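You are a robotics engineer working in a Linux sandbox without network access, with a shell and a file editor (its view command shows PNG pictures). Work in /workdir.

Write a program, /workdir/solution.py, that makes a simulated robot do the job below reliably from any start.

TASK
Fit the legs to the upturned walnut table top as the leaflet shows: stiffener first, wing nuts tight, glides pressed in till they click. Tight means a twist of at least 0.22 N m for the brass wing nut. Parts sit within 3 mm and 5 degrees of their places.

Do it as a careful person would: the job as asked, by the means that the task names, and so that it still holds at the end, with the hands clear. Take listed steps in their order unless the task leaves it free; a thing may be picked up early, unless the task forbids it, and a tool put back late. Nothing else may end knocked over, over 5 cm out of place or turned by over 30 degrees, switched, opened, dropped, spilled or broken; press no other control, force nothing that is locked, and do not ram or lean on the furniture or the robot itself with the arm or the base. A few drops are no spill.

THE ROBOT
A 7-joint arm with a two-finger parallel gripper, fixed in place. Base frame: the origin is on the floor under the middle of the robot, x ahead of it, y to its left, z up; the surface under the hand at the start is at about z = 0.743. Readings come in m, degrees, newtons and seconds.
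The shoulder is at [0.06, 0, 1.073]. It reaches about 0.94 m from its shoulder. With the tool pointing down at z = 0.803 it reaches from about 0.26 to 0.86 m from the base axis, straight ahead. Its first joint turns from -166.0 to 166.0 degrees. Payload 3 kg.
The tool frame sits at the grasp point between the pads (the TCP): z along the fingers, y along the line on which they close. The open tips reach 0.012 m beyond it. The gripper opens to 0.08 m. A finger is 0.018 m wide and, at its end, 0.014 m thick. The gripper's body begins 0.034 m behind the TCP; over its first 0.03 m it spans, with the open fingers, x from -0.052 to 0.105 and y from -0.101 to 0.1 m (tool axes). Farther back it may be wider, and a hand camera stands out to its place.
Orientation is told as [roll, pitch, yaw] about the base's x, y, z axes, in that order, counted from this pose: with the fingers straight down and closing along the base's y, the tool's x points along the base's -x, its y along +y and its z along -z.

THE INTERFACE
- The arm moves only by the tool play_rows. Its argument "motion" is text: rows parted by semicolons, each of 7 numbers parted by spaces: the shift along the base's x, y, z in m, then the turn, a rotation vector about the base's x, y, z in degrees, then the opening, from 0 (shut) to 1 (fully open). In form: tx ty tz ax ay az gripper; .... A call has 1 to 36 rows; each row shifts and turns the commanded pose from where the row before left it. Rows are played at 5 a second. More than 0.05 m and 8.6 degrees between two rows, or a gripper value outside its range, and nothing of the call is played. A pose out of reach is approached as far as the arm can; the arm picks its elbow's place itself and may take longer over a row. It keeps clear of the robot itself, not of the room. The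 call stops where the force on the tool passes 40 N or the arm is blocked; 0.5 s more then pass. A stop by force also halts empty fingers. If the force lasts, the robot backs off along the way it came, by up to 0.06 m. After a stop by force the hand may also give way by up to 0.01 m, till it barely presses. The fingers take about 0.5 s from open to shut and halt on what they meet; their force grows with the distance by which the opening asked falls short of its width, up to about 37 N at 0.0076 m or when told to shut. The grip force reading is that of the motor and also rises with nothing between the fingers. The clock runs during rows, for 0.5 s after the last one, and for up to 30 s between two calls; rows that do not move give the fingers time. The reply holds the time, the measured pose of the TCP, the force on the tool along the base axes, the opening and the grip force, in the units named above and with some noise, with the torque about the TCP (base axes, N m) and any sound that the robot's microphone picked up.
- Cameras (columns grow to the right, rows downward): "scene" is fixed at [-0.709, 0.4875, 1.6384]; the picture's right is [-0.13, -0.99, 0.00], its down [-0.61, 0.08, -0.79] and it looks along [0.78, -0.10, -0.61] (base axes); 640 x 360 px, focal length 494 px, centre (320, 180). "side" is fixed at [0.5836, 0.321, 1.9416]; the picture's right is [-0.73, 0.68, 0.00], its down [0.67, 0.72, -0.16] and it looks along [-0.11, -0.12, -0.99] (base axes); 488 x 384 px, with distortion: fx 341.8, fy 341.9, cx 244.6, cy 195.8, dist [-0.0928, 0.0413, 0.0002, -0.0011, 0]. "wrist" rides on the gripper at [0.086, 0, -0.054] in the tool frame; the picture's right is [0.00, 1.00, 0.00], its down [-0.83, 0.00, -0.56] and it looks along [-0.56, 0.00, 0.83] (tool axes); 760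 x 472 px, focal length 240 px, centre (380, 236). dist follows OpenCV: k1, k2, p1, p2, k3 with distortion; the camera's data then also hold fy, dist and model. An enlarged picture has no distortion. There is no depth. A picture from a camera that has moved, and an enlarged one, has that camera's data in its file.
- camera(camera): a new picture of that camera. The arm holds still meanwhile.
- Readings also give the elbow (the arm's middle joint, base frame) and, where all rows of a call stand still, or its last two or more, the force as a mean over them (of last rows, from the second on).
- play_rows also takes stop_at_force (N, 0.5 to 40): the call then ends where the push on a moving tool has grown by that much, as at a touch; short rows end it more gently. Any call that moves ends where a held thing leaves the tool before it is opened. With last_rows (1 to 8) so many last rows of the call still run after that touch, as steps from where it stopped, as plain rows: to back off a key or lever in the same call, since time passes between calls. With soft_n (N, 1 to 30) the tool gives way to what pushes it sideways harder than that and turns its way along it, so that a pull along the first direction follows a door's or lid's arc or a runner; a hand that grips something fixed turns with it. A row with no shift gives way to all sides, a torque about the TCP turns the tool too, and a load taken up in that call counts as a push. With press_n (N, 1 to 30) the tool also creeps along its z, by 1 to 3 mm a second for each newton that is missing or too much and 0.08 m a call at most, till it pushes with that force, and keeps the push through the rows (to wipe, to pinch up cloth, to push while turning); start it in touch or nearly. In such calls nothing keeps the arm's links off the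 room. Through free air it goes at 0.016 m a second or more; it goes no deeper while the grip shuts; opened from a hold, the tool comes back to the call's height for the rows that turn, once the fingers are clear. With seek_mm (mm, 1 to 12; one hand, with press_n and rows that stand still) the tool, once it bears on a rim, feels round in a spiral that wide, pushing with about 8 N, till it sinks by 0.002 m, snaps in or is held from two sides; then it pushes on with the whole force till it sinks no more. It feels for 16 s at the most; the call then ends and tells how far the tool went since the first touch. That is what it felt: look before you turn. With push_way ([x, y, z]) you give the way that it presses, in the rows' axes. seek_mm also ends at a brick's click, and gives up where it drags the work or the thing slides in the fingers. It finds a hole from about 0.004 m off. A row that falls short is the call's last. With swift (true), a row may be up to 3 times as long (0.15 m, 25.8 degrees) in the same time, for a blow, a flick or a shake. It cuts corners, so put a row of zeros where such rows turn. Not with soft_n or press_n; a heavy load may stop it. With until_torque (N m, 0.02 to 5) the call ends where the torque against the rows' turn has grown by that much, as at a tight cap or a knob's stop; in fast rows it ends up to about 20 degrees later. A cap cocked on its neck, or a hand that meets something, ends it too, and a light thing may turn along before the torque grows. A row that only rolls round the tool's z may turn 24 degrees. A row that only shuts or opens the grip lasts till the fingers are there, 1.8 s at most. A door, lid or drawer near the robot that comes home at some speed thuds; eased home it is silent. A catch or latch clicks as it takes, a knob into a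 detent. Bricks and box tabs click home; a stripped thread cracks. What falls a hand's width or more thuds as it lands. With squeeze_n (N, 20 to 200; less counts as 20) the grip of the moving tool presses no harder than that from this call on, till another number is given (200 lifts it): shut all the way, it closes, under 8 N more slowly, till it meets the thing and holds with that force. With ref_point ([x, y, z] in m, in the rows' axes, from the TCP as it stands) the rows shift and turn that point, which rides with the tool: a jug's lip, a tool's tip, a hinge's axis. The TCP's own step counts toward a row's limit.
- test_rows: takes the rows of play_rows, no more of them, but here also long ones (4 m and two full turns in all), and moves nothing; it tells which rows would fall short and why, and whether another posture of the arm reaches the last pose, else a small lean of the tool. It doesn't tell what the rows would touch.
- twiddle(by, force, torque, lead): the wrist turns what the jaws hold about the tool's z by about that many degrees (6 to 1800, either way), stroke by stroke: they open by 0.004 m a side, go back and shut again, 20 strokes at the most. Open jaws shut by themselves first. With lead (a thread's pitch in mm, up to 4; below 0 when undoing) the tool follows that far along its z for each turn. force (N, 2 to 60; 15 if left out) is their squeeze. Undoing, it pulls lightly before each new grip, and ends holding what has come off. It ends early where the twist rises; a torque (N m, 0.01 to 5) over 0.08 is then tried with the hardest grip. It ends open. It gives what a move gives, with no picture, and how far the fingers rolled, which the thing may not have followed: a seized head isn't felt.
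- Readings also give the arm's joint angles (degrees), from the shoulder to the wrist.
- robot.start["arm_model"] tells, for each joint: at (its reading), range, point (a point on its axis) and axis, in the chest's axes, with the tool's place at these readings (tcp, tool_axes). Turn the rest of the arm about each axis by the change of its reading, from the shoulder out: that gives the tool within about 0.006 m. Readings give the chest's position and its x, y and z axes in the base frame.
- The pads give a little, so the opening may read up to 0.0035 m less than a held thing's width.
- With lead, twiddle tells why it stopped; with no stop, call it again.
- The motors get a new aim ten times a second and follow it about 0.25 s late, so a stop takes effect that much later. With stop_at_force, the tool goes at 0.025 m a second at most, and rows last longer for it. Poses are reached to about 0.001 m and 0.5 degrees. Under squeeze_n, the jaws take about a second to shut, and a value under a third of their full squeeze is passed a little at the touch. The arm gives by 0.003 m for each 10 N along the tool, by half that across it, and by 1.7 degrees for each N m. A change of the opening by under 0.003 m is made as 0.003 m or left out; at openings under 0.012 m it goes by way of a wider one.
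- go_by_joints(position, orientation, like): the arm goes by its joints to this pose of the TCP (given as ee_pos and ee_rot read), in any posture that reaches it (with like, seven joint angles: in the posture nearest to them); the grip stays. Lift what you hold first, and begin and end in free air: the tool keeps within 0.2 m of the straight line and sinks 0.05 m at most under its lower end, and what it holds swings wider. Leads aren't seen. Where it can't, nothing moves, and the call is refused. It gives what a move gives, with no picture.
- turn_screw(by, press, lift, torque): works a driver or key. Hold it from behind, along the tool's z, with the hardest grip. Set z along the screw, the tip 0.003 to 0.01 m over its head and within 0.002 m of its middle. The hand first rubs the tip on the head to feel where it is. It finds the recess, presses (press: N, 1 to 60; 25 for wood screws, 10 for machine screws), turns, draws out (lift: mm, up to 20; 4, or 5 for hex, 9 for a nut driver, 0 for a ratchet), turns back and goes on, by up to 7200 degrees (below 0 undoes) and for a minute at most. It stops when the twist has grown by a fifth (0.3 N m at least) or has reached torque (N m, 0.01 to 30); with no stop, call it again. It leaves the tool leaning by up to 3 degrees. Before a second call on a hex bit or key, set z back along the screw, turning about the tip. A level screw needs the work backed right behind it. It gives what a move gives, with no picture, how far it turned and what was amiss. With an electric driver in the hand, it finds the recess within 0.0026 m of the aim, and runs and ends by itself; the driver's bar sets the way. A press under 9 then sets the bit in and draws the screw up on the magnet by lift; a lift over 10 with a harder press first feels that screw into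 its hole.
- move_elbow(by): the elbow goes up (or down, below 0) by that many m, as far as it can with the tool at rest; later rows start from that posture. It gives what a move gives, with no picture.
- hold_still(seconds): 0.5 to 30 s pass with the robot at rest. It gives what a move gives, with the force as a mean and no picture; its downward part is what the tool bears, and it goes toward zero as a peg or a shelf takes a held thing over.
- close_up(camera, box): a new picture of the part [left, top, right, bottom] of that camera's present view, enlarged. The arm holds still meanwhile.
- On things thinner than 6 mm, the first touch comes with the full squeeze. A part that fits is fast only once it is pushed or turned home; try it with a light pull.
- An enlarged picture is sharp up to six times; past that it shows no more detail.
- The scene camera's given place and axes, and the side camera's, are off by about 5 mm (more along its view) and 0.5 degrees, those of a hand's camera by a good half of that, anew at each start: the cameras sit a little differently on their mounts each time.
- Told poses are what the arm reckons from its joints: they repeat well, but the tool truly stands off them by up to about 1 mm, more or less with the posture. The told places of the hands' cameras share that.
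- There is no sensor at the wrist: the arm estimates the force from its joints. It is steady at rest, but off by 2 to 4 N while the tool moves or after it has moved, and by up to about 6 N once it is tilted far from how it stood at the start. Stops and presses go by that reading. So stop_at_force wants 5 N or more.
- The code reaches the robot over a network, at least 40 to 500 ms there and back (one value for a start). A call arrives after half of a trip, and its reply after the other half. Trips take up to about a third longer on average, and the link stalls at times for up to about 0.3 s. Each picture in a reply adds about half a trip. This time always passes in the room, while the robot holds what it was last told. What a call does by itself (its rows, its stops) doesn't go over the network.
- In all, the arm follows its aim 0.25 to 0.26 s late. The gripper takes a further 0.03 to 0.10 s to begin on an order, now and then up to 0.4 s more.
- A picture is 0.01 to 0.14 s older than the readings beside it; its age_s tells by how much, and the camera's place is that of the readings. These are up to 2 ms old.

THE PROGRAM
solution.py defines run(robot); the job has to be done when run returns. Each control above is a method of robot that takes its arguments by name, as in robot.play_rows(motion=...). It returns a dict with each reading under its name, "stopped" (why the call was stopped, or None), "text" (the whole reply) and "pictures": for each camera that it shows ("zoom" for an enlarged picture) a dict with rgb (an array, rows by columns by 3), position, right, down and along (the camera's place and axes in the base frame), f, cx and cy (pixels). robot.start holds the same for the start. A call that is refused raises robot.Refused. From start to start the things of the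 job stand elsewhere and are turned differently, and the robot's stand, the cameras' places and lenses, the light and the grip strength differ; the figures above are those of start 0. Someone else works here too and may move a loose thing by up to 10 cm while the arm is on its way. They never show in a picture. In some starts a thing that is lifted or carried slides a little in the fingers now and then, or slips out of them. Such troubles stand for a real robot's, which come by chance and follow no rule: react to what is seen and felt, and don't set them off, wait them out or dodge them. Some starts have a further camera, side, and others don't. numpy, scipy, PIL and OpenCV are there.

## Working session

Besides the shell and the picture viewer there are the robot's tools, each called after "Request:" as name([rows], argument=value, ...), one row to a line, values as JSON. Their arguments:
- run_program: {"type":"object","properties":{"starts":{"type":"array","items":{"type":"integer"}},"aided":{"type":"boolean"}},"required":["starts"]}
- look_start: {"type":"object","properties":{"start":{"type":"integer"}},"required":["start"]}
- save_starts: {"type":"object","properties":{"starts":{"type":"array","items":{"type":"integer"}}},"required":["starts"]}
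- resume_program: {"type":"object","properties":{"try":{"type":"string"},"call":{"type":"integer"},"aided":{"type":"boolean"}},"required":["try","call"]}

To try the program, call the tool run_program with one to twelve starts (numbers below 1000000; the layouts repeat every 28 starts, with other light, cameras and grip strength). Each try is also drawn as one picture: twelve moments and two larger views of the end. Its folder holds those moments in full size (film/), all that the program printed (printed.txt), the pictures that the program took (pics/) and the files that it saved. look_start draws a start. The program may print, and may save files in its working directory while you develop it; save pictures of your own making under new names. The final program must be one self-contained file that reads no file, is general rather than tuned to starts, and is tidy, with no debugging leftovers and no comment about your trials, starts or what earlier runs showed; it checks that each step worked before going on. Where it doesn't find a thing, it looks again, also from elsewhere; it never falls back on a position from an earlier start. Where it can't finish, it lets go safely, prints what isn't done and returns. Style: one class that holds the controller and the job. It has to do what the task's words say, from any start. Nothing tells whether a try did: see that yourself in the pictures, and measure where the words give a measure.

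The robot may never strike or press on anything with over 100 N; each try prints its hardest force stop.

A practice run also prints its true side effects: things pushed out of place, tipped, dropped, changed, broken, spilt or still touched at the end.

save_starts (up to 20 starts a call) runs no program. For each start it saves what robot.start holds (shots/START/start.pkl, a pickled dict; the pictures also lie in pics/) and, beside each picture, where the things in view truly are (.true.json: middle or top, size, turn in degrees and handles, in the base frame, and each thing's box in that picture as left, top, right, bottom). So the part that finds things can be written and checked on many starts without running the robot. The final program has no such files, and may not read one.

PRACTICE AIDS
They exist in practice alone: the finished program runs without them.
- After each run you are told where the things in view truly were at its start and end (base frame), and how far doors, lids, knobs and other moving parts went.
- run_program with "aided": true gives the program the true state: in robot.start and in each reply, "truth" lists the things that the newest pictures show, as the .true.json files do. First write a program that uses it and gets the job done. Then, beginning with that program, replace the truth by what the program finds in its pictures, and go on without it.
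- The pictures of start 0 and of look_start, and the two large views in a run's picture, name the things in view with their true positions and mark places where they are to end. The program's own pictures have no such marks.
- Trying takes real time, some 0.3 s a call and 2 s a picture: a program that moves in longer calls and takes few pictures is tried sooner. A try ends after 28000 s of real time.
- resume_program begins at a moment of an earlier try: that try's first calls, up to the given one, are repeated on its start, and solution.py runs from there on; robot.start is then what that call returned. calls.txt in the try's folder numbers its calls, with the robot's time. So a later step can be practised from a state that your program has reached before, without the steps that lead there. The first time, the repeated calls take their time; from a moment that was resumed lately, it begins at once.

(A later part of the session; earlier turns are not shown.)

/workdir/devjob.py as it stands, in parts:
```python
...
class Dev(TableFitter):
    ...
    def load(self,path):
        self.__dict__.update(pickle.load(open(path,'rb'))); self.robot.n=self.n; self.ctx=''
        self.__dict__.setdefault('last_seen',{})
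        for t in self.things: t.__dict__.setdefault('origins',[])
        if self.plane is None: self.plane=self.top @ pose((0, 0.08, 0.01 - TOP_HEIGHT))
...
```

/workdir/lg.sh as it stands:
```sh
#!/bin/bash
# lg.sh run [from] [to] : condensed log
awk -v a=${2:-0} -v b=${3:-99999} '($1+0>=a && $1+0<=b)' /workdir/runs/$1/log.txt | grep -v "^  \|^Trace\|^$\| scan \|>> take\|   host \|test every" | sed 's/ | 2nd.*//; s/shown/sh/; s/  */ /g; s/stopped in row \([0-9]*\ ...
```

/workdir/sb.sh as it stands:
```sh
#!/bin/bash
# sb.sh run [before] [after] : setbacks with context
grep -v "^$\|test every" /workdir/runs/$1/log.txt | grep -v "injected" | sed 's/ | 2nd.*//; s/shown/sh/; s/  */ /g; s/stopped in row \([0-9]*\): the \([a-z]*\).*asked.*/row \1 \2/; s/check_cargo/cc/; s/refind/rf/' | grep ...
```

Request:
run_program(starts=[56,57,58,59,60,61,62,63,64,65,66,67])

```text
start 56: the program ran to its end; ended at 290 s after 152 calls; force stops 0; side effects: none; picture: runs/058_start56/film.png
truly, at the start (base frame, m): steel stiffener middle [0.922, 0.018, 0.747], turned -153.0 degrees; steel leg frame middle [0.222, 0.44, 0.8], turned -45.0 degrees; steel leg frame middle [0.651, 0.084, 0.8], turned -48.0 degrees; wide washer middle [0.1, 0.477, 0.767], turned -46.0 degrees; wide washer middle [0.143, 0.519, 0.767], turned -46.0 degrees; wide washer middle [0.186, 0.561, 0.767], turned -46.0 degrees; wide washer middle [0.228, 0.603, 0.767], turned -46.0 degrees; brass wing nut middle [0.688, 0.02, 0.75], turned 21.0 degrees; white glide middle [0.339, 0.652, 0.75], turned -149.0 degrees; brass wing nut middle [0.799, 0.119, 0.75], turned -50.0 degrees; white glide middle [0.056, 0.399, 0.75], turned 61.0 degrees; brass wing nut middle [0.661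, -0.154, 0.75], turned 149.0 degrees; white glide middle [-0.012, 0.537, 0.75], turned 122.0 degrees; brass wing nut middle [0.75, 0.04, 0.75], turned -175.0 degrees; white glide middle [0.194, 0.702, 0.753], turned -1.0 degrees; walnut table top middle [0.438, 0.269, 0.766], turned -45.0 degrees
truly, at the end (base frame, m): steel stiffener middle [0.564, 0.406, 0.747], turned 138.0 degrees; steel leg frame middle [0.222, 0.44, 0.8], turned -45.0 degrees; steel leg frame middle [0.645, 0.083, 0.8], turned -46.0 degrees; wide washer middle [0.1, 0.477, 0.767], turned -46.0 degrees; wide washer middle [0.143, 0.519, 0.767], turned -46.0 degrees; wide washer middle [0.186, 0.561, 0.767], turned -46.0 degrees; wide washer middle [0.228, 0.603, 0.767], turned -46.0 degrees; brass wing nut middle [0.688, 0.02, 0.75], turned 21.0 degrees; white glide middle [0.339, 0.652, 0.75], turned -149.0 degrees; brass wing nut middle [0.799, 0.119, 0.75], turned -50.0 degrees; white glide middle [0.056, 0.399, 0.75], turned 61.0 degrees; brass wing nut middle [0.661, -0.154, 0.75], turned 149.0 degrees; white glide middle [-0.012, 0.537, 0.75], turned 122.0 degrees; brass wing nut middle [0.75, 0.04, 0.75], turned -175.0 degrees; white glide middle [0.194, 0.702, 0.753], turned -1.0 degrees; walnut table top middle [0.438, 0.269, 0.766], turned -45.0 degrees
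Setback: the fingers haven't got hold of the part
Setback: the part has slipped out of the fingers
Setback: the part can't be taken as it lies
Setback: the hand can't get at the stiffener
Setback: the hand can't get at the stiffener
Setback: the hand can't get at the stiffener
Setback: the hand can't get at the stiffener
Setback: the hand can't get at the stiffener
Setback: the hand can't get at the stiffener
Not done: stiffener, frame, frame, washer, washer, washer, washer, nut, nut, nut, nut, glide, glide, glide, glide
calls 152 setbacks 8 389s

start 57: the program ran to its end; ended at 1303 s after 641 calls; force stops 0; side effects: none; picture: runs/058_start57/film.png
truly, at the start (base frame, m): steel stiffener middle [0.639, 0.21, 0.747], turned 46.0 degrees; steel leg frame middle [0.216, 0.633, 0.8], turned -46.0 degrees; steel leg frame middle [0.576, 0.236, 0.8], turned -39.0 degrees; wide washer middle [0.09, 0.61, 0.767], turned -44.0 degrees; wide washer middle [0.132, 0.653, 0.767], turned -44.0 degrees; wide washer middle [0.174, 0.696, 0.767], turned -44.0 degrees; wide washer middle [0.215, 0.739, 0.767], turned -44.0 degrees; brass wing nut middle [0.596, 0.059, 0.75], turned 3.0 degrees; white glide middle [0.113, 0.836, 0.75], turned -25.0 degrees; brass wing nut middle [0.724, 0.393, 0.75], turned 150.0 degrees; white glide middle [0.037, 0.777, 0.75], turned 68.0 degrees; brass wing nut middle [0.777, 0.178, 0.75], turned -55.0 degrees; white glide middle [0.09, 0.503, 0.75], turned 101.0 degrees; brass wing nut middle [0.66, 0.122, 0.75], turned -144.0 degrees; white glide middle [0.403, 0.726, 0.75], turned 93.0 degrees; walnut table top middle [0.403, 0.445, 0.766], turned -45.0 degrees
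truly, at the end (base frame, m): steel stiffener middle [0.405, 0.444, 0.764], turned 135.0 degrees; steel leg frame middle [0.302, 0.548, 0.831], turned -45.0 degrees; steel leg frame middle [0.505, 0.342, 0.831], turned -45.0 degrees; wide washer middle [0.478, 0.314, 0.776], turned -15.0 degrees; wide washer middle [0.273, 0.519, 0.776], turned -15.0 degrees; wide washer middle [0.329, 0.576, 0.776], turned 76.0 degrees; wide washer middle [0.534, 0.371, 0.776], turned -29.0 degrees; brass wing nut middle [0.477, 0.314, 0.787], turned 49.0 degrees; white glide middle [0.415, 0.253, 0.892], turned -15.0 degrees; brass wing nut middle [0.272, 0.52, 0.787], turned 67.0 degrees; white glide middle [0.594, 0.431, 0.892], turned 38.0 degrees; brass wing nut middle [0.534, 0.371, 0.787], turned 153.0 degrees; white glide middle [0.212, 0.459, 0.892], turned 131.0 degrees; brass wing nut middle [0.329, 0.576, 0.787], turned -133.0 degrees; white glide middle [0.391, 0.637, 0.892], turned 167.0 degrees; walnut table top middle [0.403, 0.445, 0.766], turned -45.0 degrees
Setback: the part hasn't stayed where it was set down
Setback: the part isn't in its seat
The legs are fitted.
calls 641 setbacks 2 1421s

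start 58: the program ran to its end; ended at 1534 s after 733 calls; force stops 0; side effects: none; picture: runs/058_start58/film.png
truly, at the start (base frame, m): steel stiffener middle [0.576, -0.378, 0.747], turned 8.0 degrees; steel leg frame middle [0.491, 0.252, 0.8], turned -96.0 degrees; steel leg frame middle [0.452, -0.293, 0.8], turned -89.0 degrees; wide washer middle [0.41, 0.332, 0.767], turned -90.0 degrees; wide washer middle [0.47, 0.332, 0.767], turned -90.0 degrees; wide washer middle [0.53, 0.332, 0.767], turned -90.0 degrees; wide washer middle [0.59, 0.332, 0.767], turned -90.0 degrees; brass wing nut middle [0.466, -0.502, 0.75], turned -39.0 degrees; white glide middle [0.71, 0.395, 0.75], turned 121.0 degrees; brass wing nut middle [0.589, -0.48, 0.75], turned -17.0 degrees; white glide middle [0.321, 0.309, 0.75], turned 0.0 degrees; brass wing nut middle [0.615, -0.302, 0.75], turned 90.0 degrees; white glide middle [0.346, 0.368, 0.75], turned -92.0 degrees; brass wing nut middle [0.691, -0.27, 0.75], turned 123.0 degrees; white glide middle [0.59, 0.471, 0.75], turned 146.0 degrees; walnut table top middle [0.5, -0.02, 0.766], turned -90.0 degrees
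truly, at the end (base frame, m): steel stiffener middle [0.5, -0.02, 0.764], turned 90.0 degrees; steel leg frame middle [0.499, 0.126, 0.831], turned -90.0 degrees; steel leg frame middle [0.499, -0.164, 0.831], turned -90.0 degrees; wide washer middle [0.46, -0.165, 0.776], turned -60.0 degrees; wide washer middle [0.459, 0.125, 0.776], turned -114.0 degrees; wide washer middle [0.539, 0.126, 0.776], turned -60.0 degrees; wide washer middle [0.54, -0.165, 0.776], turned -61.0 degrees; brass wing nut middle [0.46, -0.165, 0.787], turned 6.0 degrees; white glide middle [0.625, 0.126, 0.892], turned 154.0 degrees; brass wing nut middle [0.54, -0.165, 0.787], turned -60.0 degrees; white glide middle [0.373, 0.125, 0.892], turned 0.0 degrees; brass wing nut middle [0.46, 0.125, 0.787], turned 17.0 degrees; white glide middle [0.625, -0.164, 0.892], turned -93.0 degrees; brass wing nut middle [0.54, 0.125, 0.787], turned -65.0 degrees; white glide middle [0.373, -0.164, 0.892], turned 160.0 degrees; walnut table top middle [0.5, -0.02, 0.766], turned -90.0 degrees
Setback: the fingers haven't got hold of the part
Setback: the part isn't in its seat
Setback: the part has slipped out of the fingers
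Setback: the part is no longer where it was
Setback: the part has slipped out of the fingers
The legs are fitted.
calls 733 setbacks 5 1557s

start 59: the program ran to its end; ended at 1349 s after 595 calls; force stops 0; side effects: none; picture: runs/058_start59/film.png
truly, at the start (base frame, m): steel stiffener middle [0.636, 0.063, 0.747], turned 47.0 degrees; steel leg frame middle [0.204, 0.487, 0.8], turned -46.0 degrees; steel leg frame middle [0.592, 0.127, 0.8], turned -43.0 degrees; wide washer middle [0.088, 0.477, 0.767], turned -45.0 degrees; wide washer middle [0.131, 0.52, 0.767], turned -45.0 degrees; wide washer middle [0.173, 0.562, 0.767], turned -45.0 degrees; wide washer middle [0.216, 0.604, 0.767], turned -45.0 degrees; brass wing nut middle [0.733, 0.081, 0.75], turned -71.0 degrees; white glide middle [0.386, 0.643, 0.75], turned -109.0 degrees; brass wing nut middle [0.579, -0.072, 0.75], turned 100.0 degrees; white glide middle [0.179, 0.262, 0.75], turned -158.0 degrees; brass wing nut middle [0.779, 0.022, 0.75], turned 157.0 degrees; white glide middle [0.101, 0.695, 0.75], turned 118.0 degrees; brass wing nut middle [0.806, 0.273, 0.75], turned -134.0 degrees; white glide middle [0.359, 0.728, 0.75], turned 171.0 degrees; fittings holder middle [0.132, 0.561, 0.753], turned -45.0 degrees
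truly, at the end (base frame, m): steel stiffener middle [0.403, 0.305, 0.764], turned 135.0 degrees; steel leg frame middle [0.3, 0.406, 0.831], turned -45.0 degrees; steel leg frame middle [0.505, 0.2, 0.831], turned -45.0 degrees; wide washer middle [0.477, 0.173, 0.776], turned -15.0 degrees; wide washer middle [0.272, 0.378, 0.776], turned -15.0 degrees; wide washer middle [0.329, 0.435, 0.776], turned -30.0 degrees; wide washer middle [0.534, 0.229, 0.776], turned 0.0 degrees; brass wing nut middle [0.477, 0.173, 0.787], turned -126.0 degrees; white glide middle [0.389, 0.495, 0.892], turned -154.0 degrees; brass wing nut middle [0.272, 0.378, 0.787], turned 61.0 degrees; white glide middle [0.211, 0.317, 0.892], turned 172.0 degrees; brass wing nut middle [0.534, 0.23, 0.787], turned -139.0 degrees; white glide middle [0.416, 0.111, 0.892], turned 103.0 degrees; brass wing nut middle [0.329, 0.435, 0.787], turned -136.0 degrees; white glide middle [0.594, 0.29, 0.892], turned 157.0 degrees; walnut table top middle [0.403, 0.304, 0.766], turned -45.0 degrees
Setback: the part isn't in its seat
Setback: the part is no longer where it was
The legs are fitted.
calls 595 setbacks 2 1475s

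start 60: the program ran to its end; ended at 1111 s after 566 calls; force stops 0; side effects: none; picture: runs/058_start60/film.png
truly, at the start (base frame, m): steel stiffener middle [0.814, 0.203, 0.747], turned 51.0 degrees; steel leg frame middle [0.337, 0.638, 0.8], turned -43.0 degrees; steel leg frame middle [0.674, 0.217, 0.8], turned -44.0 degrees; wide washer middle [0.197, 0.595, 0.767], turned -45.0 degrees; wide washer middle [0.239, 0.638, 0.767], turned -45.0 degrees; wide washer middle [0.282, 0.68, 0.767], turned -45.0 degrees; wide washer middle [0.324, 0.723, 0.767], turned -45.0 degrees; brass wing nut middle [0.768, 0.011, 0.75], turned -131.0 degrees; white glide middle [0.316, 0.358, 0.75], turned -57.0 degrees; brass wing nut middle [0.848, 0.147, 0.75], turned -105.0 degrees; white glide middle [0.122, 0.569, 0.75], turned -58.0 degrees; brass wing nut middle [0.9, 0.107, 0.75], turned -87.0 degrees; white glide middle [0.456, 0.79, 0.75], turned -152.0 degrees; brass wing nut middle [0.664, 0.025, 0.75], turned -61.0 degrees; white glide middle [0.143, 0.754, 0.75], turned -28.0 degrees
truly, at the end (base frame, m): steel stiffener middle [0.509, 0.41, 0.764], turned 135.0 degrees; steel leg frame middle [0.408, 0.513, 0.831], turned -45.0 degrees; steel leg frame middle [0.612, 0.307, 0.831], turned -45.0 degrees; wide washer middle [0.583, 0.278, 0.776], turned -15.0 degrees; wide washer middle [0.378, 0.484, 0.776], turned -15.0 degrees; wide washer middle [0.435, 0.541, 0.776], turned -30.0 degrees; wide washer middle [0.639, 0.335, 0.776], turned -60.0 degrees; brass wing nut middle [0.583, 0.279, 0.787], turned -124.0 degrees; white glide middle [0.318, 0.424, 0.892], turned 167.0 degrees; brass wing nut middle [0.435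, 0.541, 0.787], turned -101.0 degrees; white glide middle [0.702, 0.395, 0.892], turned -89.0 degrees; brass wing nut middle [0.639, 0.335, 0.787], turned -36.0 degrees; white glide middle [0.497, 0.602, 0.892], turned 118.0 degrees; brass wing nut middle [0.378, 0.484, 0.787], turned -121.0 degrees; white glide middle [0.522, 0.219, 0.892], turned -28.0 degrees; walnut table top middle [0.509, 0.41, 0.766], turned -45.0 degrees
The legs are fitted.
calls 566 setbacks 0 1263s

start 61: the program ran to its end; ended at 1236 s after 616 calls; force stops 0; side effects: none; picture: runs/058_start61/film.png
truly, at the start (base frame, m): steel stiffener middle [0.585, -0.062, 0.747], turned -48.0 degrees; steel leg frame middle [0.332, 0.562, 0.8], turned -48.0 degrees; steel leg frame middle [0.684, 0.103, 0.8], turned -44.0 degrees; wide washer middle [0.16, 0.511, 0.767], turned -44.0 degrees; wide washer middle [0.201, 0.555, 0.767], turned -44.0 degrees; wide washer middle [0.243, 0.598, 0.767], turned -44.0 degrees; wide washer middle [0.284, 0.642, 0.767], turned -44.0 degrees; brass wing nut middle [0.725, 0.036, 0.75], turned -129.0 degrees; white glide middle [0.184, 0.414, 0.75], turned 150.0 degrees; brass wing nut middle [0.885, 0.105, 0.75], turned 118.0 degrees; white glide middle [0.111, 0.658, 0.75], turned 148.0 degrees; brass wing nut middle [0.749, -0.121, 0.75], turned 72.0 degrees; white glide middle [0.065, 0.495, 0.75], turned -138.0 degrees; white glide middle [0.283, 0.754, 0.75], turned 38.0 degrees; walnut table top middle [0.474, 0.304, 0.766], turned -45.0 degrees; fittings holder middle [0.202, 0.596, 0.753], turned -44.0 degrees
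truly, at the end (base frame, m): steel stiffener middle [0.474, 0.304, 0.764], turned 135.0 degrees; steel leg frame middle [0.37, 0.406, 0.831], turned -45.0 degrees; steel leg frame middle [0.576, 0.201, 0.831], turned -45.0 degrees; wide washer middle [0.548, 0.173, 0.776], turned -14.0 degrees; wide washer middle [0.343, 0.378, 0.776], turned -14.0 degrees; wide washer middle [0.4, 0.435, 0.776], turned 76.0 degrees; wide washer middle [0.604, 0.23, 0.776], turned -28.0 degrees; brass wing nut middle [0.343, 0.378, 0.787], turned -123.0 degrees; white glide middle [0.46, 0.495, 0.892], turned -164.0 degrees; brass wing nut middle [0.548, 0.173, 0.787], turned -134.0 degrees; white glide middle [0.664, 0.29, 0.892], turned 118.0 degrees; brass wing nut middle [0.605, 0.23, 0.787], turned 42.0 degrees; white glide middle [0.281, 0.317, 0.892], turned -153.0 degrees; brass wing nut middle [0.399, 0.434, 0.787], turned -141.0 degrees; white glide middle [0.487, 0.111, 0.892], turned -173.0 degrees; walnut table top middle [0.474, 0.304, 0.766], turned -45.0 degrees
Setback: the part isn't in its seat
Setback: the part is no longer where it was
The legs are fitted.
calls 616 setbacks 2 1405s

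start 62: the program ran to its end; ended at 1151 s after 577 calls; force stops 0; side effects: none; picture: runs/058_start62/film.png
truly, at the start (base frame, m): steel stiffener middle [0.364, 0.218, 0.747], turned -45.0 degrees; steel leg frame middle [0.21, 0.576, 0.8], turned -42.0 degrees; steel leg frame middle [0.629, 0.22, 0.8], turned -46.0 degrees; wide washer middle [0.126, 0.599, 0.767], turned -45.0 degrees; wide washer middle [0.169, 0.642, 0.767], turned -45.0 degrees; wide washer middle [0.211, 0.684, 0.767], turned -45.0 degrees; wide washer middle [0.254, 0.726, 0.767], turned -45.0 degrees; brass wing nut middle [0.638, 0.07, 0.75], turned 82.0 degrees; white glide middle [0.121, 0.78, 0.75], turned 24.0 degrees; brass wing nut middle [0.696, 0.0, 0.75], turned -103.0 degrees; white glide middle [0.036, 0.719, 0.75], turned 155.0 degrees; brass wing nut middle [0.777, 0.357, 0.75], turned -103.0 degrees; white glide middle [0.35, 0.727, 0.75], turned -137.0 degrees; brass wing nut middle [0.763, 0.256, 0.75], turned -136.0 degrees; white glide middle [0.29, 0.799, 0.75], turned -36.0 degrees; fittings holder middle [0.17, 0.683, 0.753], turned -45.0 degrees
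truly, at the end (base frame, m): steel stiffener middle [0.439, 0.41, 0.764], turned -45.0 degrees; steel leg frame middle [0.336, 0.512, 0.831], turned -45.0 degrees; steel leg frame middle [0.54, 0.307, 0.831], turned -45.0 degrees; wide washer middle [0.513, 0.279, 0.776], turned -165.0 degrees; wide washer middle [0.307, 0.484, 0.776], turned 0.0 degrees; wide washer middle [0.365, 0.541, 0.776], turned 75.0 degrees; wide washer middle [0.569, 0.336, 0.776], turned -30.0 degrees; brass wing nut middle [0.512, 0.279, 0.787], turned 45.0 degrees; white glide middle [0.452, 0.217, 0.892], turned -5.0 degrees; brass wing nut middle [0.569, 0.336, 0.787], turned -141.0 degrees; white glide middle [0.247, 0.423, 0.892], turned 141.0 degrees; brass wing nut middle [0.308, 0.484, 0.787], turned -35.0 degrees; white glide middle [0.425, 0.601, 0.892], turned -91.0 degrees; brass wing nut middle [0.364, 0.541, 0.787], turned -145.0 degrees; white glide middle [0.629, 0.396, 0.892], turned -65.0 degrees; walnut table top middle [0.438, 0.41, 0.766], turned -45.0 degrees
The legs are fitted.
calls 577 setbacks 0 1311s

start 63: the program ran to its end; ended at 1379 s after 607 calls; force stops 0; side effects: none; picture: runs/058_start63/film.png
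truly, at the start (base frame, m): steel stiffener middle [0.723, 0.308, 0.747], turned -43.0 degrees; steel leg frame middle [0.185, 0.61, 0.8], turned -43.0 degrees; steel leg frame middle [0.572, 0.188, 0.8], turned -46.0 degrees; wide washer middle [0.071, 0.602, 0.767], turned -45.0 degrees; wide washer middle [0.114, 0.644, 0.767], turned -45.0 degrees; wide washer middle [0.157, 0.686, 0.767], turned -45.0 degrees; wide washer middle [0.199, 0.728, 0.767], turned -45.0 degrees; brass wing nut middle [0.641, 0.037, 0.75], turned -99.0 degrees; white glide middle [-0.017, 0.756, 0.75], turned -102.0 degrees; brass wing nut middle [0.367, 0.156, 0.75], turned 102.0 degrees; white glide middle [0.002, 0.563, 0.75], turned 12.0 degrees; brass wing nut middle [0.614, -0.048, 0.75], turned -164.0 degrees; white glide middle [0.053, 0.494, 0.75], turned -51.0 degrees; brass wing nut middle [0.657, 0.168, 0.75], turned -138.0 degrees; white glide middle [0.225, 0.838, 0.75], turned -16.0 degrees; walnut table top middle [0.368, 0.41, 0.766], turned -45.0 degrees
truly, at the end (base frame, m): steel stiffener middle [0.368, 0.41, 0.764], turned -45.0 degrees; steel leg frame middle [0.265, 0.513, 0.831], turned -44.0 degrees; steel leg frame middle [0.469, 0.307, 0.831], turned -45.0 degrees; wide washer middle [0.442, 0.279, 0.776], turned -165.0 degrees; wide washer middle [0.237, 0.485, 0.776], turned -15.0 degrees; wide washer middle [0.293, 0.541, 0.776], turned 93.0 degrees; wide washer middle [0.498, 0.336, 0.776], turned -15.0 degrees; brass wing nut middle [0.442, 0.279, 0.787], turned -121.0 degrees; white glide middle [0.38, 0.218, 0.892], turned -132.0 degrees; brass wing nut middle [0.237, 0.484, 0.787], turned 145.0 degrees; white glide middle [0.558, 0.396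, 0.892], turned -3.0 degrees; brass wing nut middle [0.498, 0.336, 0.787], turned -136.0 degrees; white glide middle [0.177, 0.423, 0.892], turned -20.0 degrees; brass wing nut middle [0.293, 0.541, 0.787], turned -142.0 degrees; white glide middle [0.353, 0.603, 0.892], turned -150.0 degrees; walnut table top middle [0.367, 0.41, 0.766], turned -45.0 degrees
Setback: the part isn't in its seat
The legs are fitted.
calls 607 setbacks 1 1513s

start 64: the program ran to its end; ended at 1018 s after 468 calls; force stops 0; side effects: none; picture: runs/058_start64/film.png
truly, at the start (base frame, m): steel stiffener middle [0.872, 0.094, 0.747], turned -140.0 degrees; steel leg frame middle [0.32, 0.609, 0.8], turned -44.0 degrees; steel leg frame middle [0.655, 0.184, 0.8], turned -42.0 degrees; wide washer middle [0.161, 0.56, 0.767], turned -45.0 degrees; wide washer middle [0.204, 0.602, 0.767], turned -45.0 degrees; wide washer middle [0.246, 0.645, 0.767], turned -45.0 degrees; wide washer middle [0.289, 0.687, 0.767], turned -45.0 degrees; brass wing nut middle [0.615, 0.048, 0.75], turned 71.0 degrees; white glide middle [0.063, 0.557, 0.75], turned 40.0 degrees; brass wing nut middle [0.69, 0.05, 0.75], turned -36.0 degrees; white glide middle [0.154, 0.785, 0.75], turned -119.0 degrees; brass wing nut middle [0.903, 0.229, 0.75], turned -75.0 degrees; white glide middle [0.211, 0.758, 0.75], turned 86.0 degrees; brass wing nut middle [0.745, -0.076, 0.75], turned 23.0 degrees; white glide middle [0.332, 0.748, 0.75], turned -102.0 degrees; walnut table top middle [0.474, 0.375, 0.766], turned -45.0 degrees
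truly, at the end (base frame, m): steel stiffener middle [0.474, 0.375, 0.764], turned -45.0 degrees; steel leg frame middle [0.372, 0.478, 0.831], turned -45.0 degrees; steel leg frame middle [0.575, 0.272, 0.831], turned -45.0 degrees; wide washer middle [0.548, 0.243, 0.776], turned -16.0 degrees; wide washer middle [0.343, 0.449, 0.776], turned 0.0 degrees; wide washer middle [0.4, 0.505, 0.776], turned -15.0 degrees; wide washer middle [0.605, 0.3, 0.776], turned -45.0 degrees; brass wing nut middle [0.343, 0.449, 0.787], turned 66.0 degrees; white glide middle [0.063, 0.557, 0.75], turned 40.0 degrees; brass wing nut middle [0.4, 0.506, 0.787], turned 50.0 degrees; white glide middle [0.154, 0.785, 0.75], turned -119.0 degrees; brass wing nut middle [0.908, 0.283, 0.75], turned -59.0 degrees; white glide middle [0.211, 0.758, 0.75], turned 86.0 degrees; brass wing nut middle [0.548, 0.244, 0.787], turned -19.0 degrees; white glide middle [0.332, 0.748, 0.75], turned -102.0 degrees; walnut table top middle [0.474, 0.375, 0.766], turned -45.0 degrees
Setback: the part is no longer where it was
Setback: the hand can't get at the nut
Setback: the hand can't get at the nut
Setback: the hand can't get at the nut
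Setback: the hand can't get at the nut
Setback: the hand can't get at the nut
Setback: the hand can't get at the nut
Not done: nut, glide, glide, glide, glide
calls 468 setbacks 6 1188s

start 65: the program ran to its end; ended at 1315 s after 584 calls; force stops 0; side effects: none; picture: runs/058_start65/film.png
truly, at the start (base frame, m): steel stiffener middle [0.569, -0.309, 0.747], turned -2.0 degrees; steel leg frame middle [0.6, 0.292, 0.8], turned -92.0 degrees; steel leg frame middle [0.66, -0.24, 0.8], turned -94.0 degrees; wide washer middle [0.539, 0.402, 0.767], turned -89.0 degrees; wide washer middle [0.599, 0.403, 0.767], turned -89.0 degrees; wide washer middle [0.659, 0.404, 0.767], turned -89.0 degrees; wide washer middle [0.719, 0.405, 0.767], turned -89.0 degrees; brass wing nut middle [0.753, -0.386, 0.75], turned -131.0 degrees; white glide middle [0.432, 0.403, 0.75], turned 158.0 degrees; brass wing nut middle [0.547, -0.381, 0.75], turned 170.0 degrees; white glide middle [0.428, 0.301, 0.75], turned -91.0 degrees; brass wing nut middle [0.664, -0.363, 0.75], turned 105.0 degrees; white glide middle [0.448, 0.53, 0.75], turned -18.0 degrees; brass wing nut middle [0.423, -0.423, 0.75], turned -172.0 degrees; white glide middle [0.855, 0.355, 0.75], turned -73.0 degrees; fittings holder middle [0.628, 0.432, 0.753], turned -89.0 degrees
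truly, at the end (base frame, m): steel stiffener middle [0.6, 0.03, 0.764], turned 90.0 degrees; steel leg frame middle [0.599, 0.174, 0.831], turned -90.0 degrees; steel leg frame middle [0.601, -0.115, 0.831], turned -90.0 degrees; wide washer middle [0.56, 0.175, 0.776], turned 150.0 degrees; wide washer middle [0.56, -0.116, 0.776], turned -60.0 degrees; wide washer middle [0.64, 0.174, 0.776], turned -59.0 degrees; wide washer middle [0.639, -0.115, 0.776], turned -30.0 degrees; brass wing nut middle [0.56, -0.115, 0.787], turned 13.0 degrees; white glide middle [0.727, -0.114, 0.892], turned 113.0 degrees; brass wing nut middle [0.64, 0.175, 0.787], turned 172.0 degrees; white glide middle [0.473, 0.174, 0.892], turned -106.0 degrees; brass wing nut middle [0.56, 0.175, 0.787], turned 21.0 degrees; white glide middle [0.475, -0.116, 0.892], turned -18.0 degrees; brass wing nut middle [0.64, -0.115, 0.787], turned -79.0 degrees; white glide middle [0.725, 0.174, 0.892], turned 166.0 degrees; walnut table top middle [0.6, 0.03, 0.766], turned -90.0 degrees
The legs are fitted.
calls 584 setbacks 0 1401s

start 66: the program ran to its end; ended at 1267 s after 675 calls; force stops 0; side effects: none; picture: runs/058_start66/film.png
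truly, at the start (base frame, m): steel stiffener middle [0.553, 0.127, 0.747], turned 44.0 degrees; steel leg frame middle [0.143, 0.552, 0.8], turned -46.0 degrees; steel leg frame middle [0.615, 0.267, 0.8], turned -43.0 degrees; wide washer middle [0.03, 0.561, 0.767], turned -46.0 degrees; wide washer middle [0.073, 0.603, 0.767], turned -46.0 degrees; wide washer middle [0.116, 0.645, 0.767], turned -46.0 degrees; wide washer middle [0.159, 0.686, 0.767], turned -46.0 degrees; brass wing nut middle [0.589, 0.041, 0.75], turned 161.0 degrees; white glide middle [0.04, 0.816, 0.75], turned -112.0 degrees; brass wing nut middle [0.621, 0.123, 0.75], turned 28.0 degrees; white glide middle [-0.027, 0.718, 0.75], turned 70.0 degrees; brass wing nut middle [0.518, -0.008, 0.75], turned 105.0 degrees; white glide middle [0.353, 0.76, 0.75], turned 154.0 degrees; brass wing nut middle [0.713, 0.217, 0.75], turned 64.0 degrees; white glide middle [0.017, 0.437, 0.75], turned 43.0 degrees; walnut table top middle [0.332, 0.375, 0.766], turned -45.0 degrees
truly, at the end (base frame, m): steel stiffener middle [0.332, 0.375, 0.764], turned 135.0 degrees; steel leg frame middle [0.229, 0.477, 0.831], turned -45.0 degrees; steel leg frame middle [0.434, 0.271, 0.831], turned -45.0 degrees; wide washer middle [0.406, 0.244, 0.776], turned -1.0 degrees; wide washer middle [0.202, 0.449, 0.776], turned -76.0 degrees; wide washer middle [0.259, 0.506, 0.776], turned 74.0 degrees; wide washer middle [0.463, 0.3, 0.776], turned -16.0 degrees; brass wing nut middle [0.406, 0.244, 0.787], turned -155.0 degrees; white glide middle [0.345, 0.182, 0.892], turned -67.0 degrees; brass wing nut middle [0.202, 0.449, 0.787], turned 44.0 degrees; white glide middle [0.523, 0.36, 0.892],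 turned 10.0 degrees; brass wing nut middle [0.463, 0.3, 0.787], turned 51.0 degrees; white glide middle [0.318, 0.566, 0.892], turned -102.0 degrees; brass wing nut middle [0.258, 0.506, 0.787], turned 33.0 degrees; white glide middle [0.139, 0.389, 0.892], turned 57.0 degrees; walnut table top middle [0.332, 0.375, 0.766], turned -45.0 degrees
Setback: the part has slipped out of the fingers
Setback: the part has slipped out of the fingers
Setback: the part is no longer where it was
The legs are fitted.
calls 675 setbacks 3 1463s

start 67: the program ran to its end; ended at 1330 s after 727 calls; force stops 0; side effects: none; picture: runs/058_start67/film.png
truly, at the start (base frame, m): steel stiffener middle [0.691, 0.235, 0.747], turned 45.0 degrees; steel leg frame middle [0.249, 0.686, 0.8], turned -43.0 degrees; steel leg frame middle [0.584, 0.246, 0.8], turned -40.0 degrees; wide washer middle [0.126, 0.666, 0.767], turned -45.0 degrees; wide washer middle [0.168, 0.709, 0.767], turned -45.0 degrees; wide washer middle [0.211, 0.751, 0.767], turned -45.0 degrees; wide washer middle [0.253, 0.793, 0.767], turned -45.0 degrees; brass wing nut middle [0.672, 0.034, 0.75], turned -172.0 degrees; white glide middle [0.296, 0.837, 0.75], turned -138.0 degrees; brass wing nut middle [0.81, 0.235, 0.75], turned 12.0 degrees; white glide middle [0.004, 0.785, 0.75], turned -133.0 degrees; brass wing nut middle [0.791, 0.179, 0.75], turned -70.0 degrees; white glide middle [0.037, 0.641, 0.75], turned 40.0 degrees; brass wing nut middle [0.634, 0.089, 0.75], turned 127.0 degrees; white glide middle [0.061, 0.577, 0.75], turned -178.0 degrees; fittings holder middle [0.17, 0.75, 0.753], turned -45.0 degrees
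truly, at the end (base frame, m): steel stiffener middle [0.44, 0.479, 0.764], turned 135.0 degrees; steel leg frame middle [0.337, 0.584, 0.831], turned -45.0 degrees; steel leg frame middle [0.54, 0.378, 0.831], turned -45.0 degrees; wide washer middle [0.512, 0.349, 0.776], turned -15.0 degrees; wide washer middle [0.307, 0.555, 0.776], turned -15.0 degrees; wide washer middle [0.364, 0.611, 0.776], turned -29.0 degrees; wide washer middle [0.569, 0.407, 0.776], turned -16.0 degrees; brass wing nut middle [0.569, 0.407, 0.787], turned -50.0 degrees; white glide middle [0.426, 0.673, 0.892], turned -93.0 degrees; brass wing nut middle [0.364, 0.612, 0.787], turned 42.0 degrees; white glide middle [0.45, 0.289, 0.892], turned -148.0 degrees; brass wing nut middle [0.512, 0.35, 0.787], turned -120.0 degrees; white glide middle [0.629, 0.467, 0.892], turned 10.0 degrees; brass wing nut middle [0.307, 0.555, 0.787], turned 66.0 degrees; white glide middle [0.247, 0.495, 0.892], turned 166.0 degrees; walnut table top middle [0.438, 0.481, 0.766], turned -45.0 degrees
Setback: the part doesn't go into its seat
Setback: the part has slipped out of the fingers
Setback: the part has slipped out of the fingers
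The legs are fitted.
calls 727 setbacks 3 1488s
```

```bash
cd /workdir; W=150 ./lg.sh 058_start56 50 135; echo; ./sb.sh 058_start64 3 1 | head -30
```

```text
61 unwind [ 45.7 -13.3 34.9 135.7 9.4 55.5 29.5] [ 24.8 2.2 10.6 115.5 -0.3 62.5 -0.1]
61 MOVE stiffener [519.4 164.6 -31.4] yaw 72 tilt 0.1 seat lean 20 cost 5.4 w 0.014 [-0.04 0. 0.01]
67 rf stiffener OK [520. 164.3 -31.2] yaw 72 tilt 0.1 sup 0.86 sh 1.00 ovl 0.57
71 STOP pos [886.6 -1.6 769.4] F [-1.8 -0.7 -1.6] Tz -0.12 w 0.0279 row 8 force
71 lower off [ 0.59 -0.07 5.08 0.17 -0.14 -0.23] F [-1.8 -0.7 -1.6]
72 SETBACK in take the fingers haven't got hold of the part
72 >> recover t=162
76 rf stiffener OK [520.6 234.6 -31.4] yaw 72 tilt 0.1 sup 0.82 sh 1.00 ovl 0.77
80 check_top top OK [ 0.3 -0.7 0. ] yaw -0 tilt 0.0 sup 0.96 sh 1.00 ovl 0.87
80 >> survey t=179
80 MOVE stiffener [520.6 234.6 -31.4] yaw 72 tilt 0.1 STAGE lean 27 cost 27.7 w 0.014 [-0.06 0. 0.01]
86 rf stiffener OK [521.4 234.2 -31.3] yaw 72 tilt 0.1 sup 0.78 sh 1.00 ovl 0.55
93 shut pos [918.1 37.4 757. ] F [-0.46 -0.17 -1.07] Tz -0.22 w 0.0139 
94 >> set_down t=199
96 forget stiffener [ 7.9 107.2 52. ] yaw 1 tilt 0.4
96 LOST pos [475.7 382.1 840.4] F [-2.1 -1.3 -0.9] Tz 0.0 w 0.0 stopped in row 27: the held thing left the tool; the commanded pose is now the measure
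96 SETBACK in set_down the part has slipped out of the fingers
96 >> recover t=203
103 check_top top OK [-0. -0.7 0. ] yaw -0 tilt 0.0 sup 0.97 sh 1.00 ovl 0.88
103 >> survey t=228
106 unwind [ 67.8 -31.3 -33.1 149.6 -19.3 58.8 4. ] [ 35.7 2. -0.4 115.7 0. 62.2 0. ]
106 MOVE stiffener [-65.4 177. -20.8] yaw -0 tilt 5.4 seat lean 10 cost 13.1 w 0.014 [-0.06 0. 0.01]
110 rf stiffener OK [ -8.5 186.7 -31.1] yaw 3 tilt 0.0 sup 0.87 sh 0.46 ovl 0.49
110 SETBACK in take the part can't be taken as it lies
110 >> recover t=239
116 check_top top OK [-0.1 -0.7 0. ] yaw -0 tilt 0.0 sup 0.96 sh 1.00 ovl 0.88
116 >> survey t=250
116 forget stiffener [ -8.5 186.7 -31.1] yaw 3 tilt 0.0
116 SETBACK the hand can't get at the stiffener
116 >> recover t=253
123 check_top top OK [-0.1 -0.8 0. ] yaw -0 tilt 0.0 sup 0.96 sh 1.00 ovl 0.88
123 >> survey t=276
123 forget stiffener [ -8.5 186. -31.1] yaw 3 tilt 0.0
123 SETBACK the hand can't get at the stiffener
123 >> recover t=277
130 check_top top OK [-0.1 -0.9 0. ] yaw -0 tilt 0.0 sup 0.97 sh 1.00 ovl 0.88
130 >> survey t=289
130 forget stiffener [ -8.4 186. -31.1] yaw 3 tilt 0.0
130 SETBACK the hand can't get at the stiffener
130 >> recover t=291

359 >> take nut nut t=813
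365 rf nut NO [414.1 195.3 -22.3] yaw -123 tilt 90.0 sup 0.00 sh 1.00 ovl 0.00
365 forget nut [406.3 199.9 -30.4] yaw 150 tilt 0.5
365 SETBACK in take the part is no longer where it was
365 >> recover t=824
--
423 stroke lean 32 lag 62 room 138 T [0.42 0.38 0.37 0.39 0.54] w 0.0344
426 rf nut OK [144.5 -40.1 5.8] yaw -154 tilt 0.6 sup 0.91 sh 0.29 ovl 0.73
426 forget nut [371.8 241.3 -30.4] yaw 166 tilt 0.5
426 SETBACK the hand can't get at the nut
426 >> recover t=995
--
435 >> survey t=1025
439 scan nut OK [371.5 241.1 -30.5] yaw 167 tilt 0.5 sup 0.94 sh 1.00 ovl 0.95
439 forget nut [371.5 241.1 -30.5] yaw 167 tilt 0.5
439 SETBACK the hand can't get at the nut
439 >> recover t=1052
--
446 check_top top OK [-0.1 -0.5 -0. ] yaw -0 tilt 0.0 sup 1.00 sh 0.95 ovl 0.70
446 >> survey t=1067
446 forget nut [370.7 240.2 -29.8] yaw 168 tilt 0.7
446 SETBACK the hand can't get at the nut
446 >> recover t=1084
--
453 check_top top OK [-0.2 0. -0. ] yaw -0 tilt 0.0 sup 1.03 sh 0.95 ovl 0.70
453 >> survey t=1098
453 forget nut [371.5 241.1 -30.4] yaw 167 tilt 0.5
453 SETBACK the hand can't get at the nut
453 >> recover t=1114
--
```

View /workdir/runs/058_start56/film.png

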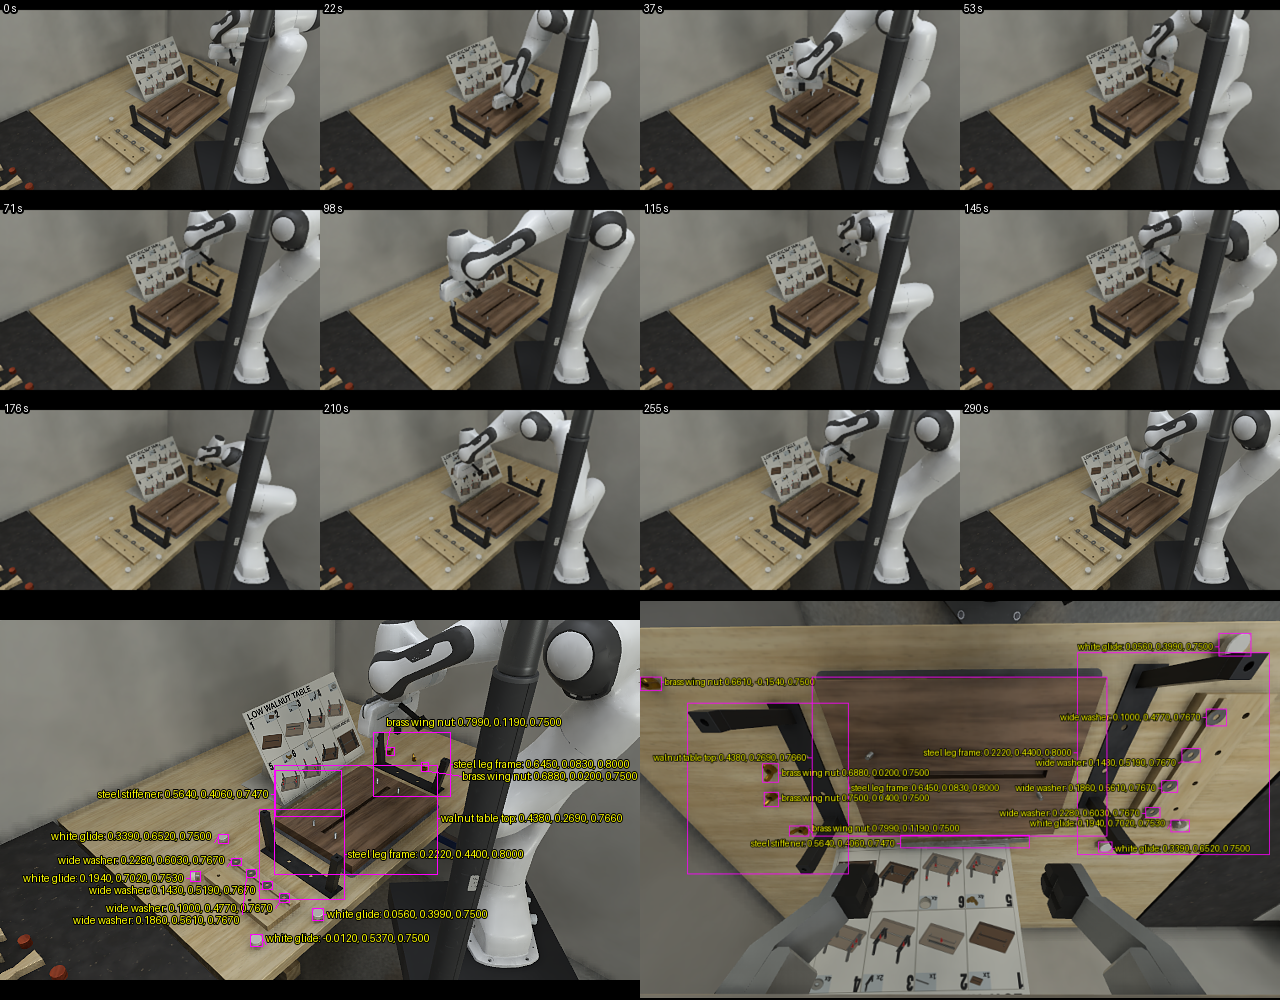

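```bash
cd /workdir; python - <<'EOF'
import pickle,glob,re,numpy as np
# moved things in logs: pairs of forget / next scan
R=[]
for d in sorted(glob.glob('runs/054_*')+glob.glob('runs/058_*')):
    fs=sorted(glob.glob(d+'/st/*.pkl'))
    if not fs: continue
    s=pickle.load(open(fs[0],'rb'))
    r=sorted([round(float(np.hypot(t.place[0,3]-0.06,t.place[1,3])),3) for t in s['things'] if t.kind in('nut','glide','washer')])[::-1]
    R+=r; print(d[5:],r[:4])
R=np.array(R); rng=np.random.default_rng(0)
a=rng.uniform(0,6.283,(2000,1)); l=rng.uniform(0.04,0.1,(2000,1))
N=np.hypot(R+l*np.cos(a),l*np.sin(a))
for lim in (0.875,0.885,0.9,0.91,0.92): print(lim,(N>lim).mean().round(4))
EOF
for s in 57 58 59 61 63 66 67; do echo == $s; W=120 ./sb.sh 058_start$s 2 0 | grep -v "^--\|>> survey\|check_top\|>> recover" | head -24; done
```

```text
054_start14 [0.824, 0.759, 0.718, 0.673]
054_start15 [0.801, 0.79, 0.774, 0.744]
054_start16 [0.918, 0.814, 0.804, 0.749]
054_start17 [0.796, 0.774, 0.712, 0.697]
054_start18 [0.746, 0.733, 0.696, 0.685]
054_start19 [0.809, 0.794, 0.741, 0.681]
054_start20 [0.848, 0.781, 0.707, 0.683]
054_start21 [0.802, 0.753, 0.748, 0.747]
058_start56 [0.749, 0.709, 0.706, 0.692]
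058_start57 [0.838, 0.804, 0.779, 0.774]
058_start58 [0.76, 0.714, 0.71, 0.686]
058_start59 [0.795, 0.788, 0.722, 0.721]
058_start60 [0.884, 0.847, 0.802, 0.771]
058_start61 [0.832, 0.788, 0.757, 0.7]
058_start62 [0.831, 0.803, 0.783, 0.783]
058_start63 [0.855, 0.763, 0.743, 0.694]
058_start64 [0.873, 0.796, 0.792, 0.774]
058_start65 [0.871, 0.793, 0.773, 0.723]
058_start66 [0.816, 0.816, 0.724, 0.694]
058_start67 [0.871, 0.817, 0.788, 0.786]
0.875 0.0276
0.885 0.0208
0.9 0.0139
0.91 0.0105
0.92 0.0077
== 57
76 shut pos [638.2 209.8 759. ] F [ 0.12 0.5 -1.18] Tz 0.19 w 0.0138 
77 >> insert stiffener t=172
77 INJECT lengthwise error
562 rf glide OK [144.6 125.2 110.8] yaw 45 tilt 0.3 sup 0.83 sh 0.31 ovl 0.95
562 misfit 0.1 up 0.4
562 MOVE glide [-482. 71.1 -10. ] yaw 45 tilt 179.8 STAGE lean 45 cost 18.0 w 0.026 [0. 0. 0.02]
586 rf glide NO [ 1.2 62.6 2.1] yaw -3 tilt 48.9 sup 0.43 sh 1.00 ovl 0.59
586 forget glide [-0.1 53.6 18.2] yaw 14 tilt 104.2
586 SETBACK in set_down the part hasn't stayed where it was set down
623 rf glide NO [ 144.6 -127.7 114.4] yaw 45 tilt 0.3 sup 0.53 sh 0.41 ovl 0.90
623 forget glide [ 145. -127.3 112.1] yaw 45 tilt 0.1
623 SETBACK in insert the part isn't in its seat
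== 58
56 STOP pos [ 535.3 -384.2 766.6] F [ 0.6 -0.1 0.9] Tz 0.18 w 0.0283 row 8 force
56 lower off [ 0.28 0.23 4.04 -0.11 -0.02 -0.22] F [ 0.6 -0.1 0.9]
57 SETBACK in take the fingers haven't got hold of the part
77 shut pos [ 516.4 -376.4 758.4] F [0.11 1.2 2.69] Tz 0.0 w 0.0136 
78 >> insert stiffener t=163
78 INJECT lengthwise error
124 rf stiffener OK [ 4. 0.8 -6.7] yaw 180 tilt 2.7 sup 0.89 sh 1.00 ovl 0.74
124 misfit 4.3 up 14.3
124 SETBACK in insert the part isn't in its seat
245 forget washer [-183.1 -35.3 68.5] yaw 115 tilt 0.6
245 LOST pos [467.6 165.3 846.5] F [-0.7 1.2 -1.1] Tz -0.06 w 0.0 stopped in row 10: the held thing left the tool; the c
245 SETBACK in line_up the part has slipped out of the fingers
261 rf washer NO [-218.8 -35. -30.9] yaw 90 tilt 0.4 sup 0.51 sh 0.80 ovl 0.36
261 forget washer [-219.6 -34.3 -31. ] yaw 90 tilt 0.3
261 SETBACK in take the part is no longer where it was
594 forget glide [-413.9 209.3 -11. ] yaw 90 tilt 0.4
594 LOST pos [709.6 393.5 782.5] F [-0.3 -0.6 -0.7] Tz -0.28 w 0.0 stopped in row 5: the held thing left the tool; the c
594 SETBACK in take the part has slipped out of the fingers
== 59
498 rf glide OK [-145.3 -127. 117.1] yaw 15 tilt 0.0 sup 0.58 sh 0.46 ovl 0.75
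498 misfit 0.3 up 6.3
498 SETBACK in insert the part isn't in its seat
510 rf glide NO [-145.7 -130.6 117. ] yaw 15 tilt 0.2 sup 0.41 sh 0.43 ovl 0.78
510 forget glide [-145.3 -127. 117.1] yaw 15 tilt 0.0
510 SETBACK in take the part is no longer where it was
== 61
529 rf glide OK [145.2 124.5 112.1] yaw 45 tilt 0.5 sup 0.79 sh 0.32 ovl 0.96
529 misfit 0.4 up 1.6
529 MOVE glide [-453.7 183.9 -10.1] yaw 45 tilt 179.8 STAGE lean 41 cost 16.0 w 0.026 [0. 0. 0.02]
582 rf glide OK [ 145. -127.2 120.4] yaw 0 tilt 0.5 sup 0.60 sh 1.00 ovl 0.92
582 misfit 0.6 up 9.8
582 SETBACK in insert the part isn't in its seat
597 rf glide NO [ 145.1 -132.9 120.4] yaw 0 tilt 0.3 sup 0.36 sh 1.00 ovl 0.86
597 forget glide [ 145. -127.2 120.4] yaw 0 tilt 0.5
597 SETBACK in take the part is no longer where it was
== 63
66 shut pos [752.6 282.3 759.2] F [ 0.89 -0.38 1.07] Tz -0.04 w 0.014 
67 >> insert stiffener t=150
67 INJECT lengthwise error
83 rf stiffener OK [-5.9 0.6 -6.9] yaw -0 tilt 2.7 sup 0.91 sh 1.00 ovl 0.73
83 misfit 6.1 up 14.3
83 SETBACK in insert the part isn't in its seat
== 66
101 forget frame [-221.9 -4.9 31.2] yaw -0 tilt 0.3
101 LOST pos [260.6 614.7 896.4] F [-0.8 2.5 1.6] Tz -0.11 w 0.0 stopped in row 5: the held thing left the tool; the com
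101 SETBACK in line_up the part has slipped out of the fingers
163 forget frame [240.3 97.6 52.6] yaw 2 tilt 0.4
163 LOST pos [656.2 362.8 918.4] F [-0.1 -0.5 2.2] Tz -0.26 w 0.0 stopped in row 5: the held thing left the tool; the co
163 SETBACK in line_up the part has slipped out of the fingers
313 rf nut NO [383.8 18.6 -22.7] yaw -171 tilt 90.1 sup 0.00 sh 1.00 ovl 0.00
313 forget nut [382.7 26.9 -30.5] yaw 73 tilt 0.2
313 SETBACK in take the part is no longer where it was
== 67
77 shut pos [690.4 235.1 759.9] F [-0.31 -0.52 2.01] Tz -0.12 w 0.0137 
78 >> insert stiffener t=201
78 INJECT lengthwise error
123 cc stiffener OK slip [ 0.14 0.03 -0.13 -0.03 0.37 -0.07] sup 0.75 sh 0.70 ovl 0.92
123 misfit 1.9 up 15.1
124 SETBACK in insert the part doesn't go into its seat
405 forget nut [358. 82. 25.6] yaw 67 tilt 1.2
405 LOST pos [748.7 285.7 810.8] F [-0.8 -0.5 0.3] Tz -0.03 w 0.0 stopped in row 6: the held thing left the tool; the co
405 SETBACK in line_up the part has slipped out of the fingers
482 forget nut [462.3 35.3 -9.8] yaw 155 tilt 0.2
482 LOST pos [790.3 179. 774.2] F [ 0.3 -1.8 0.3] Tz -0.2 w 0.0 stopped in row 5: the held thing left the tool; the comm
482 SETBACK in take the part has slipped out of the fingers
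```

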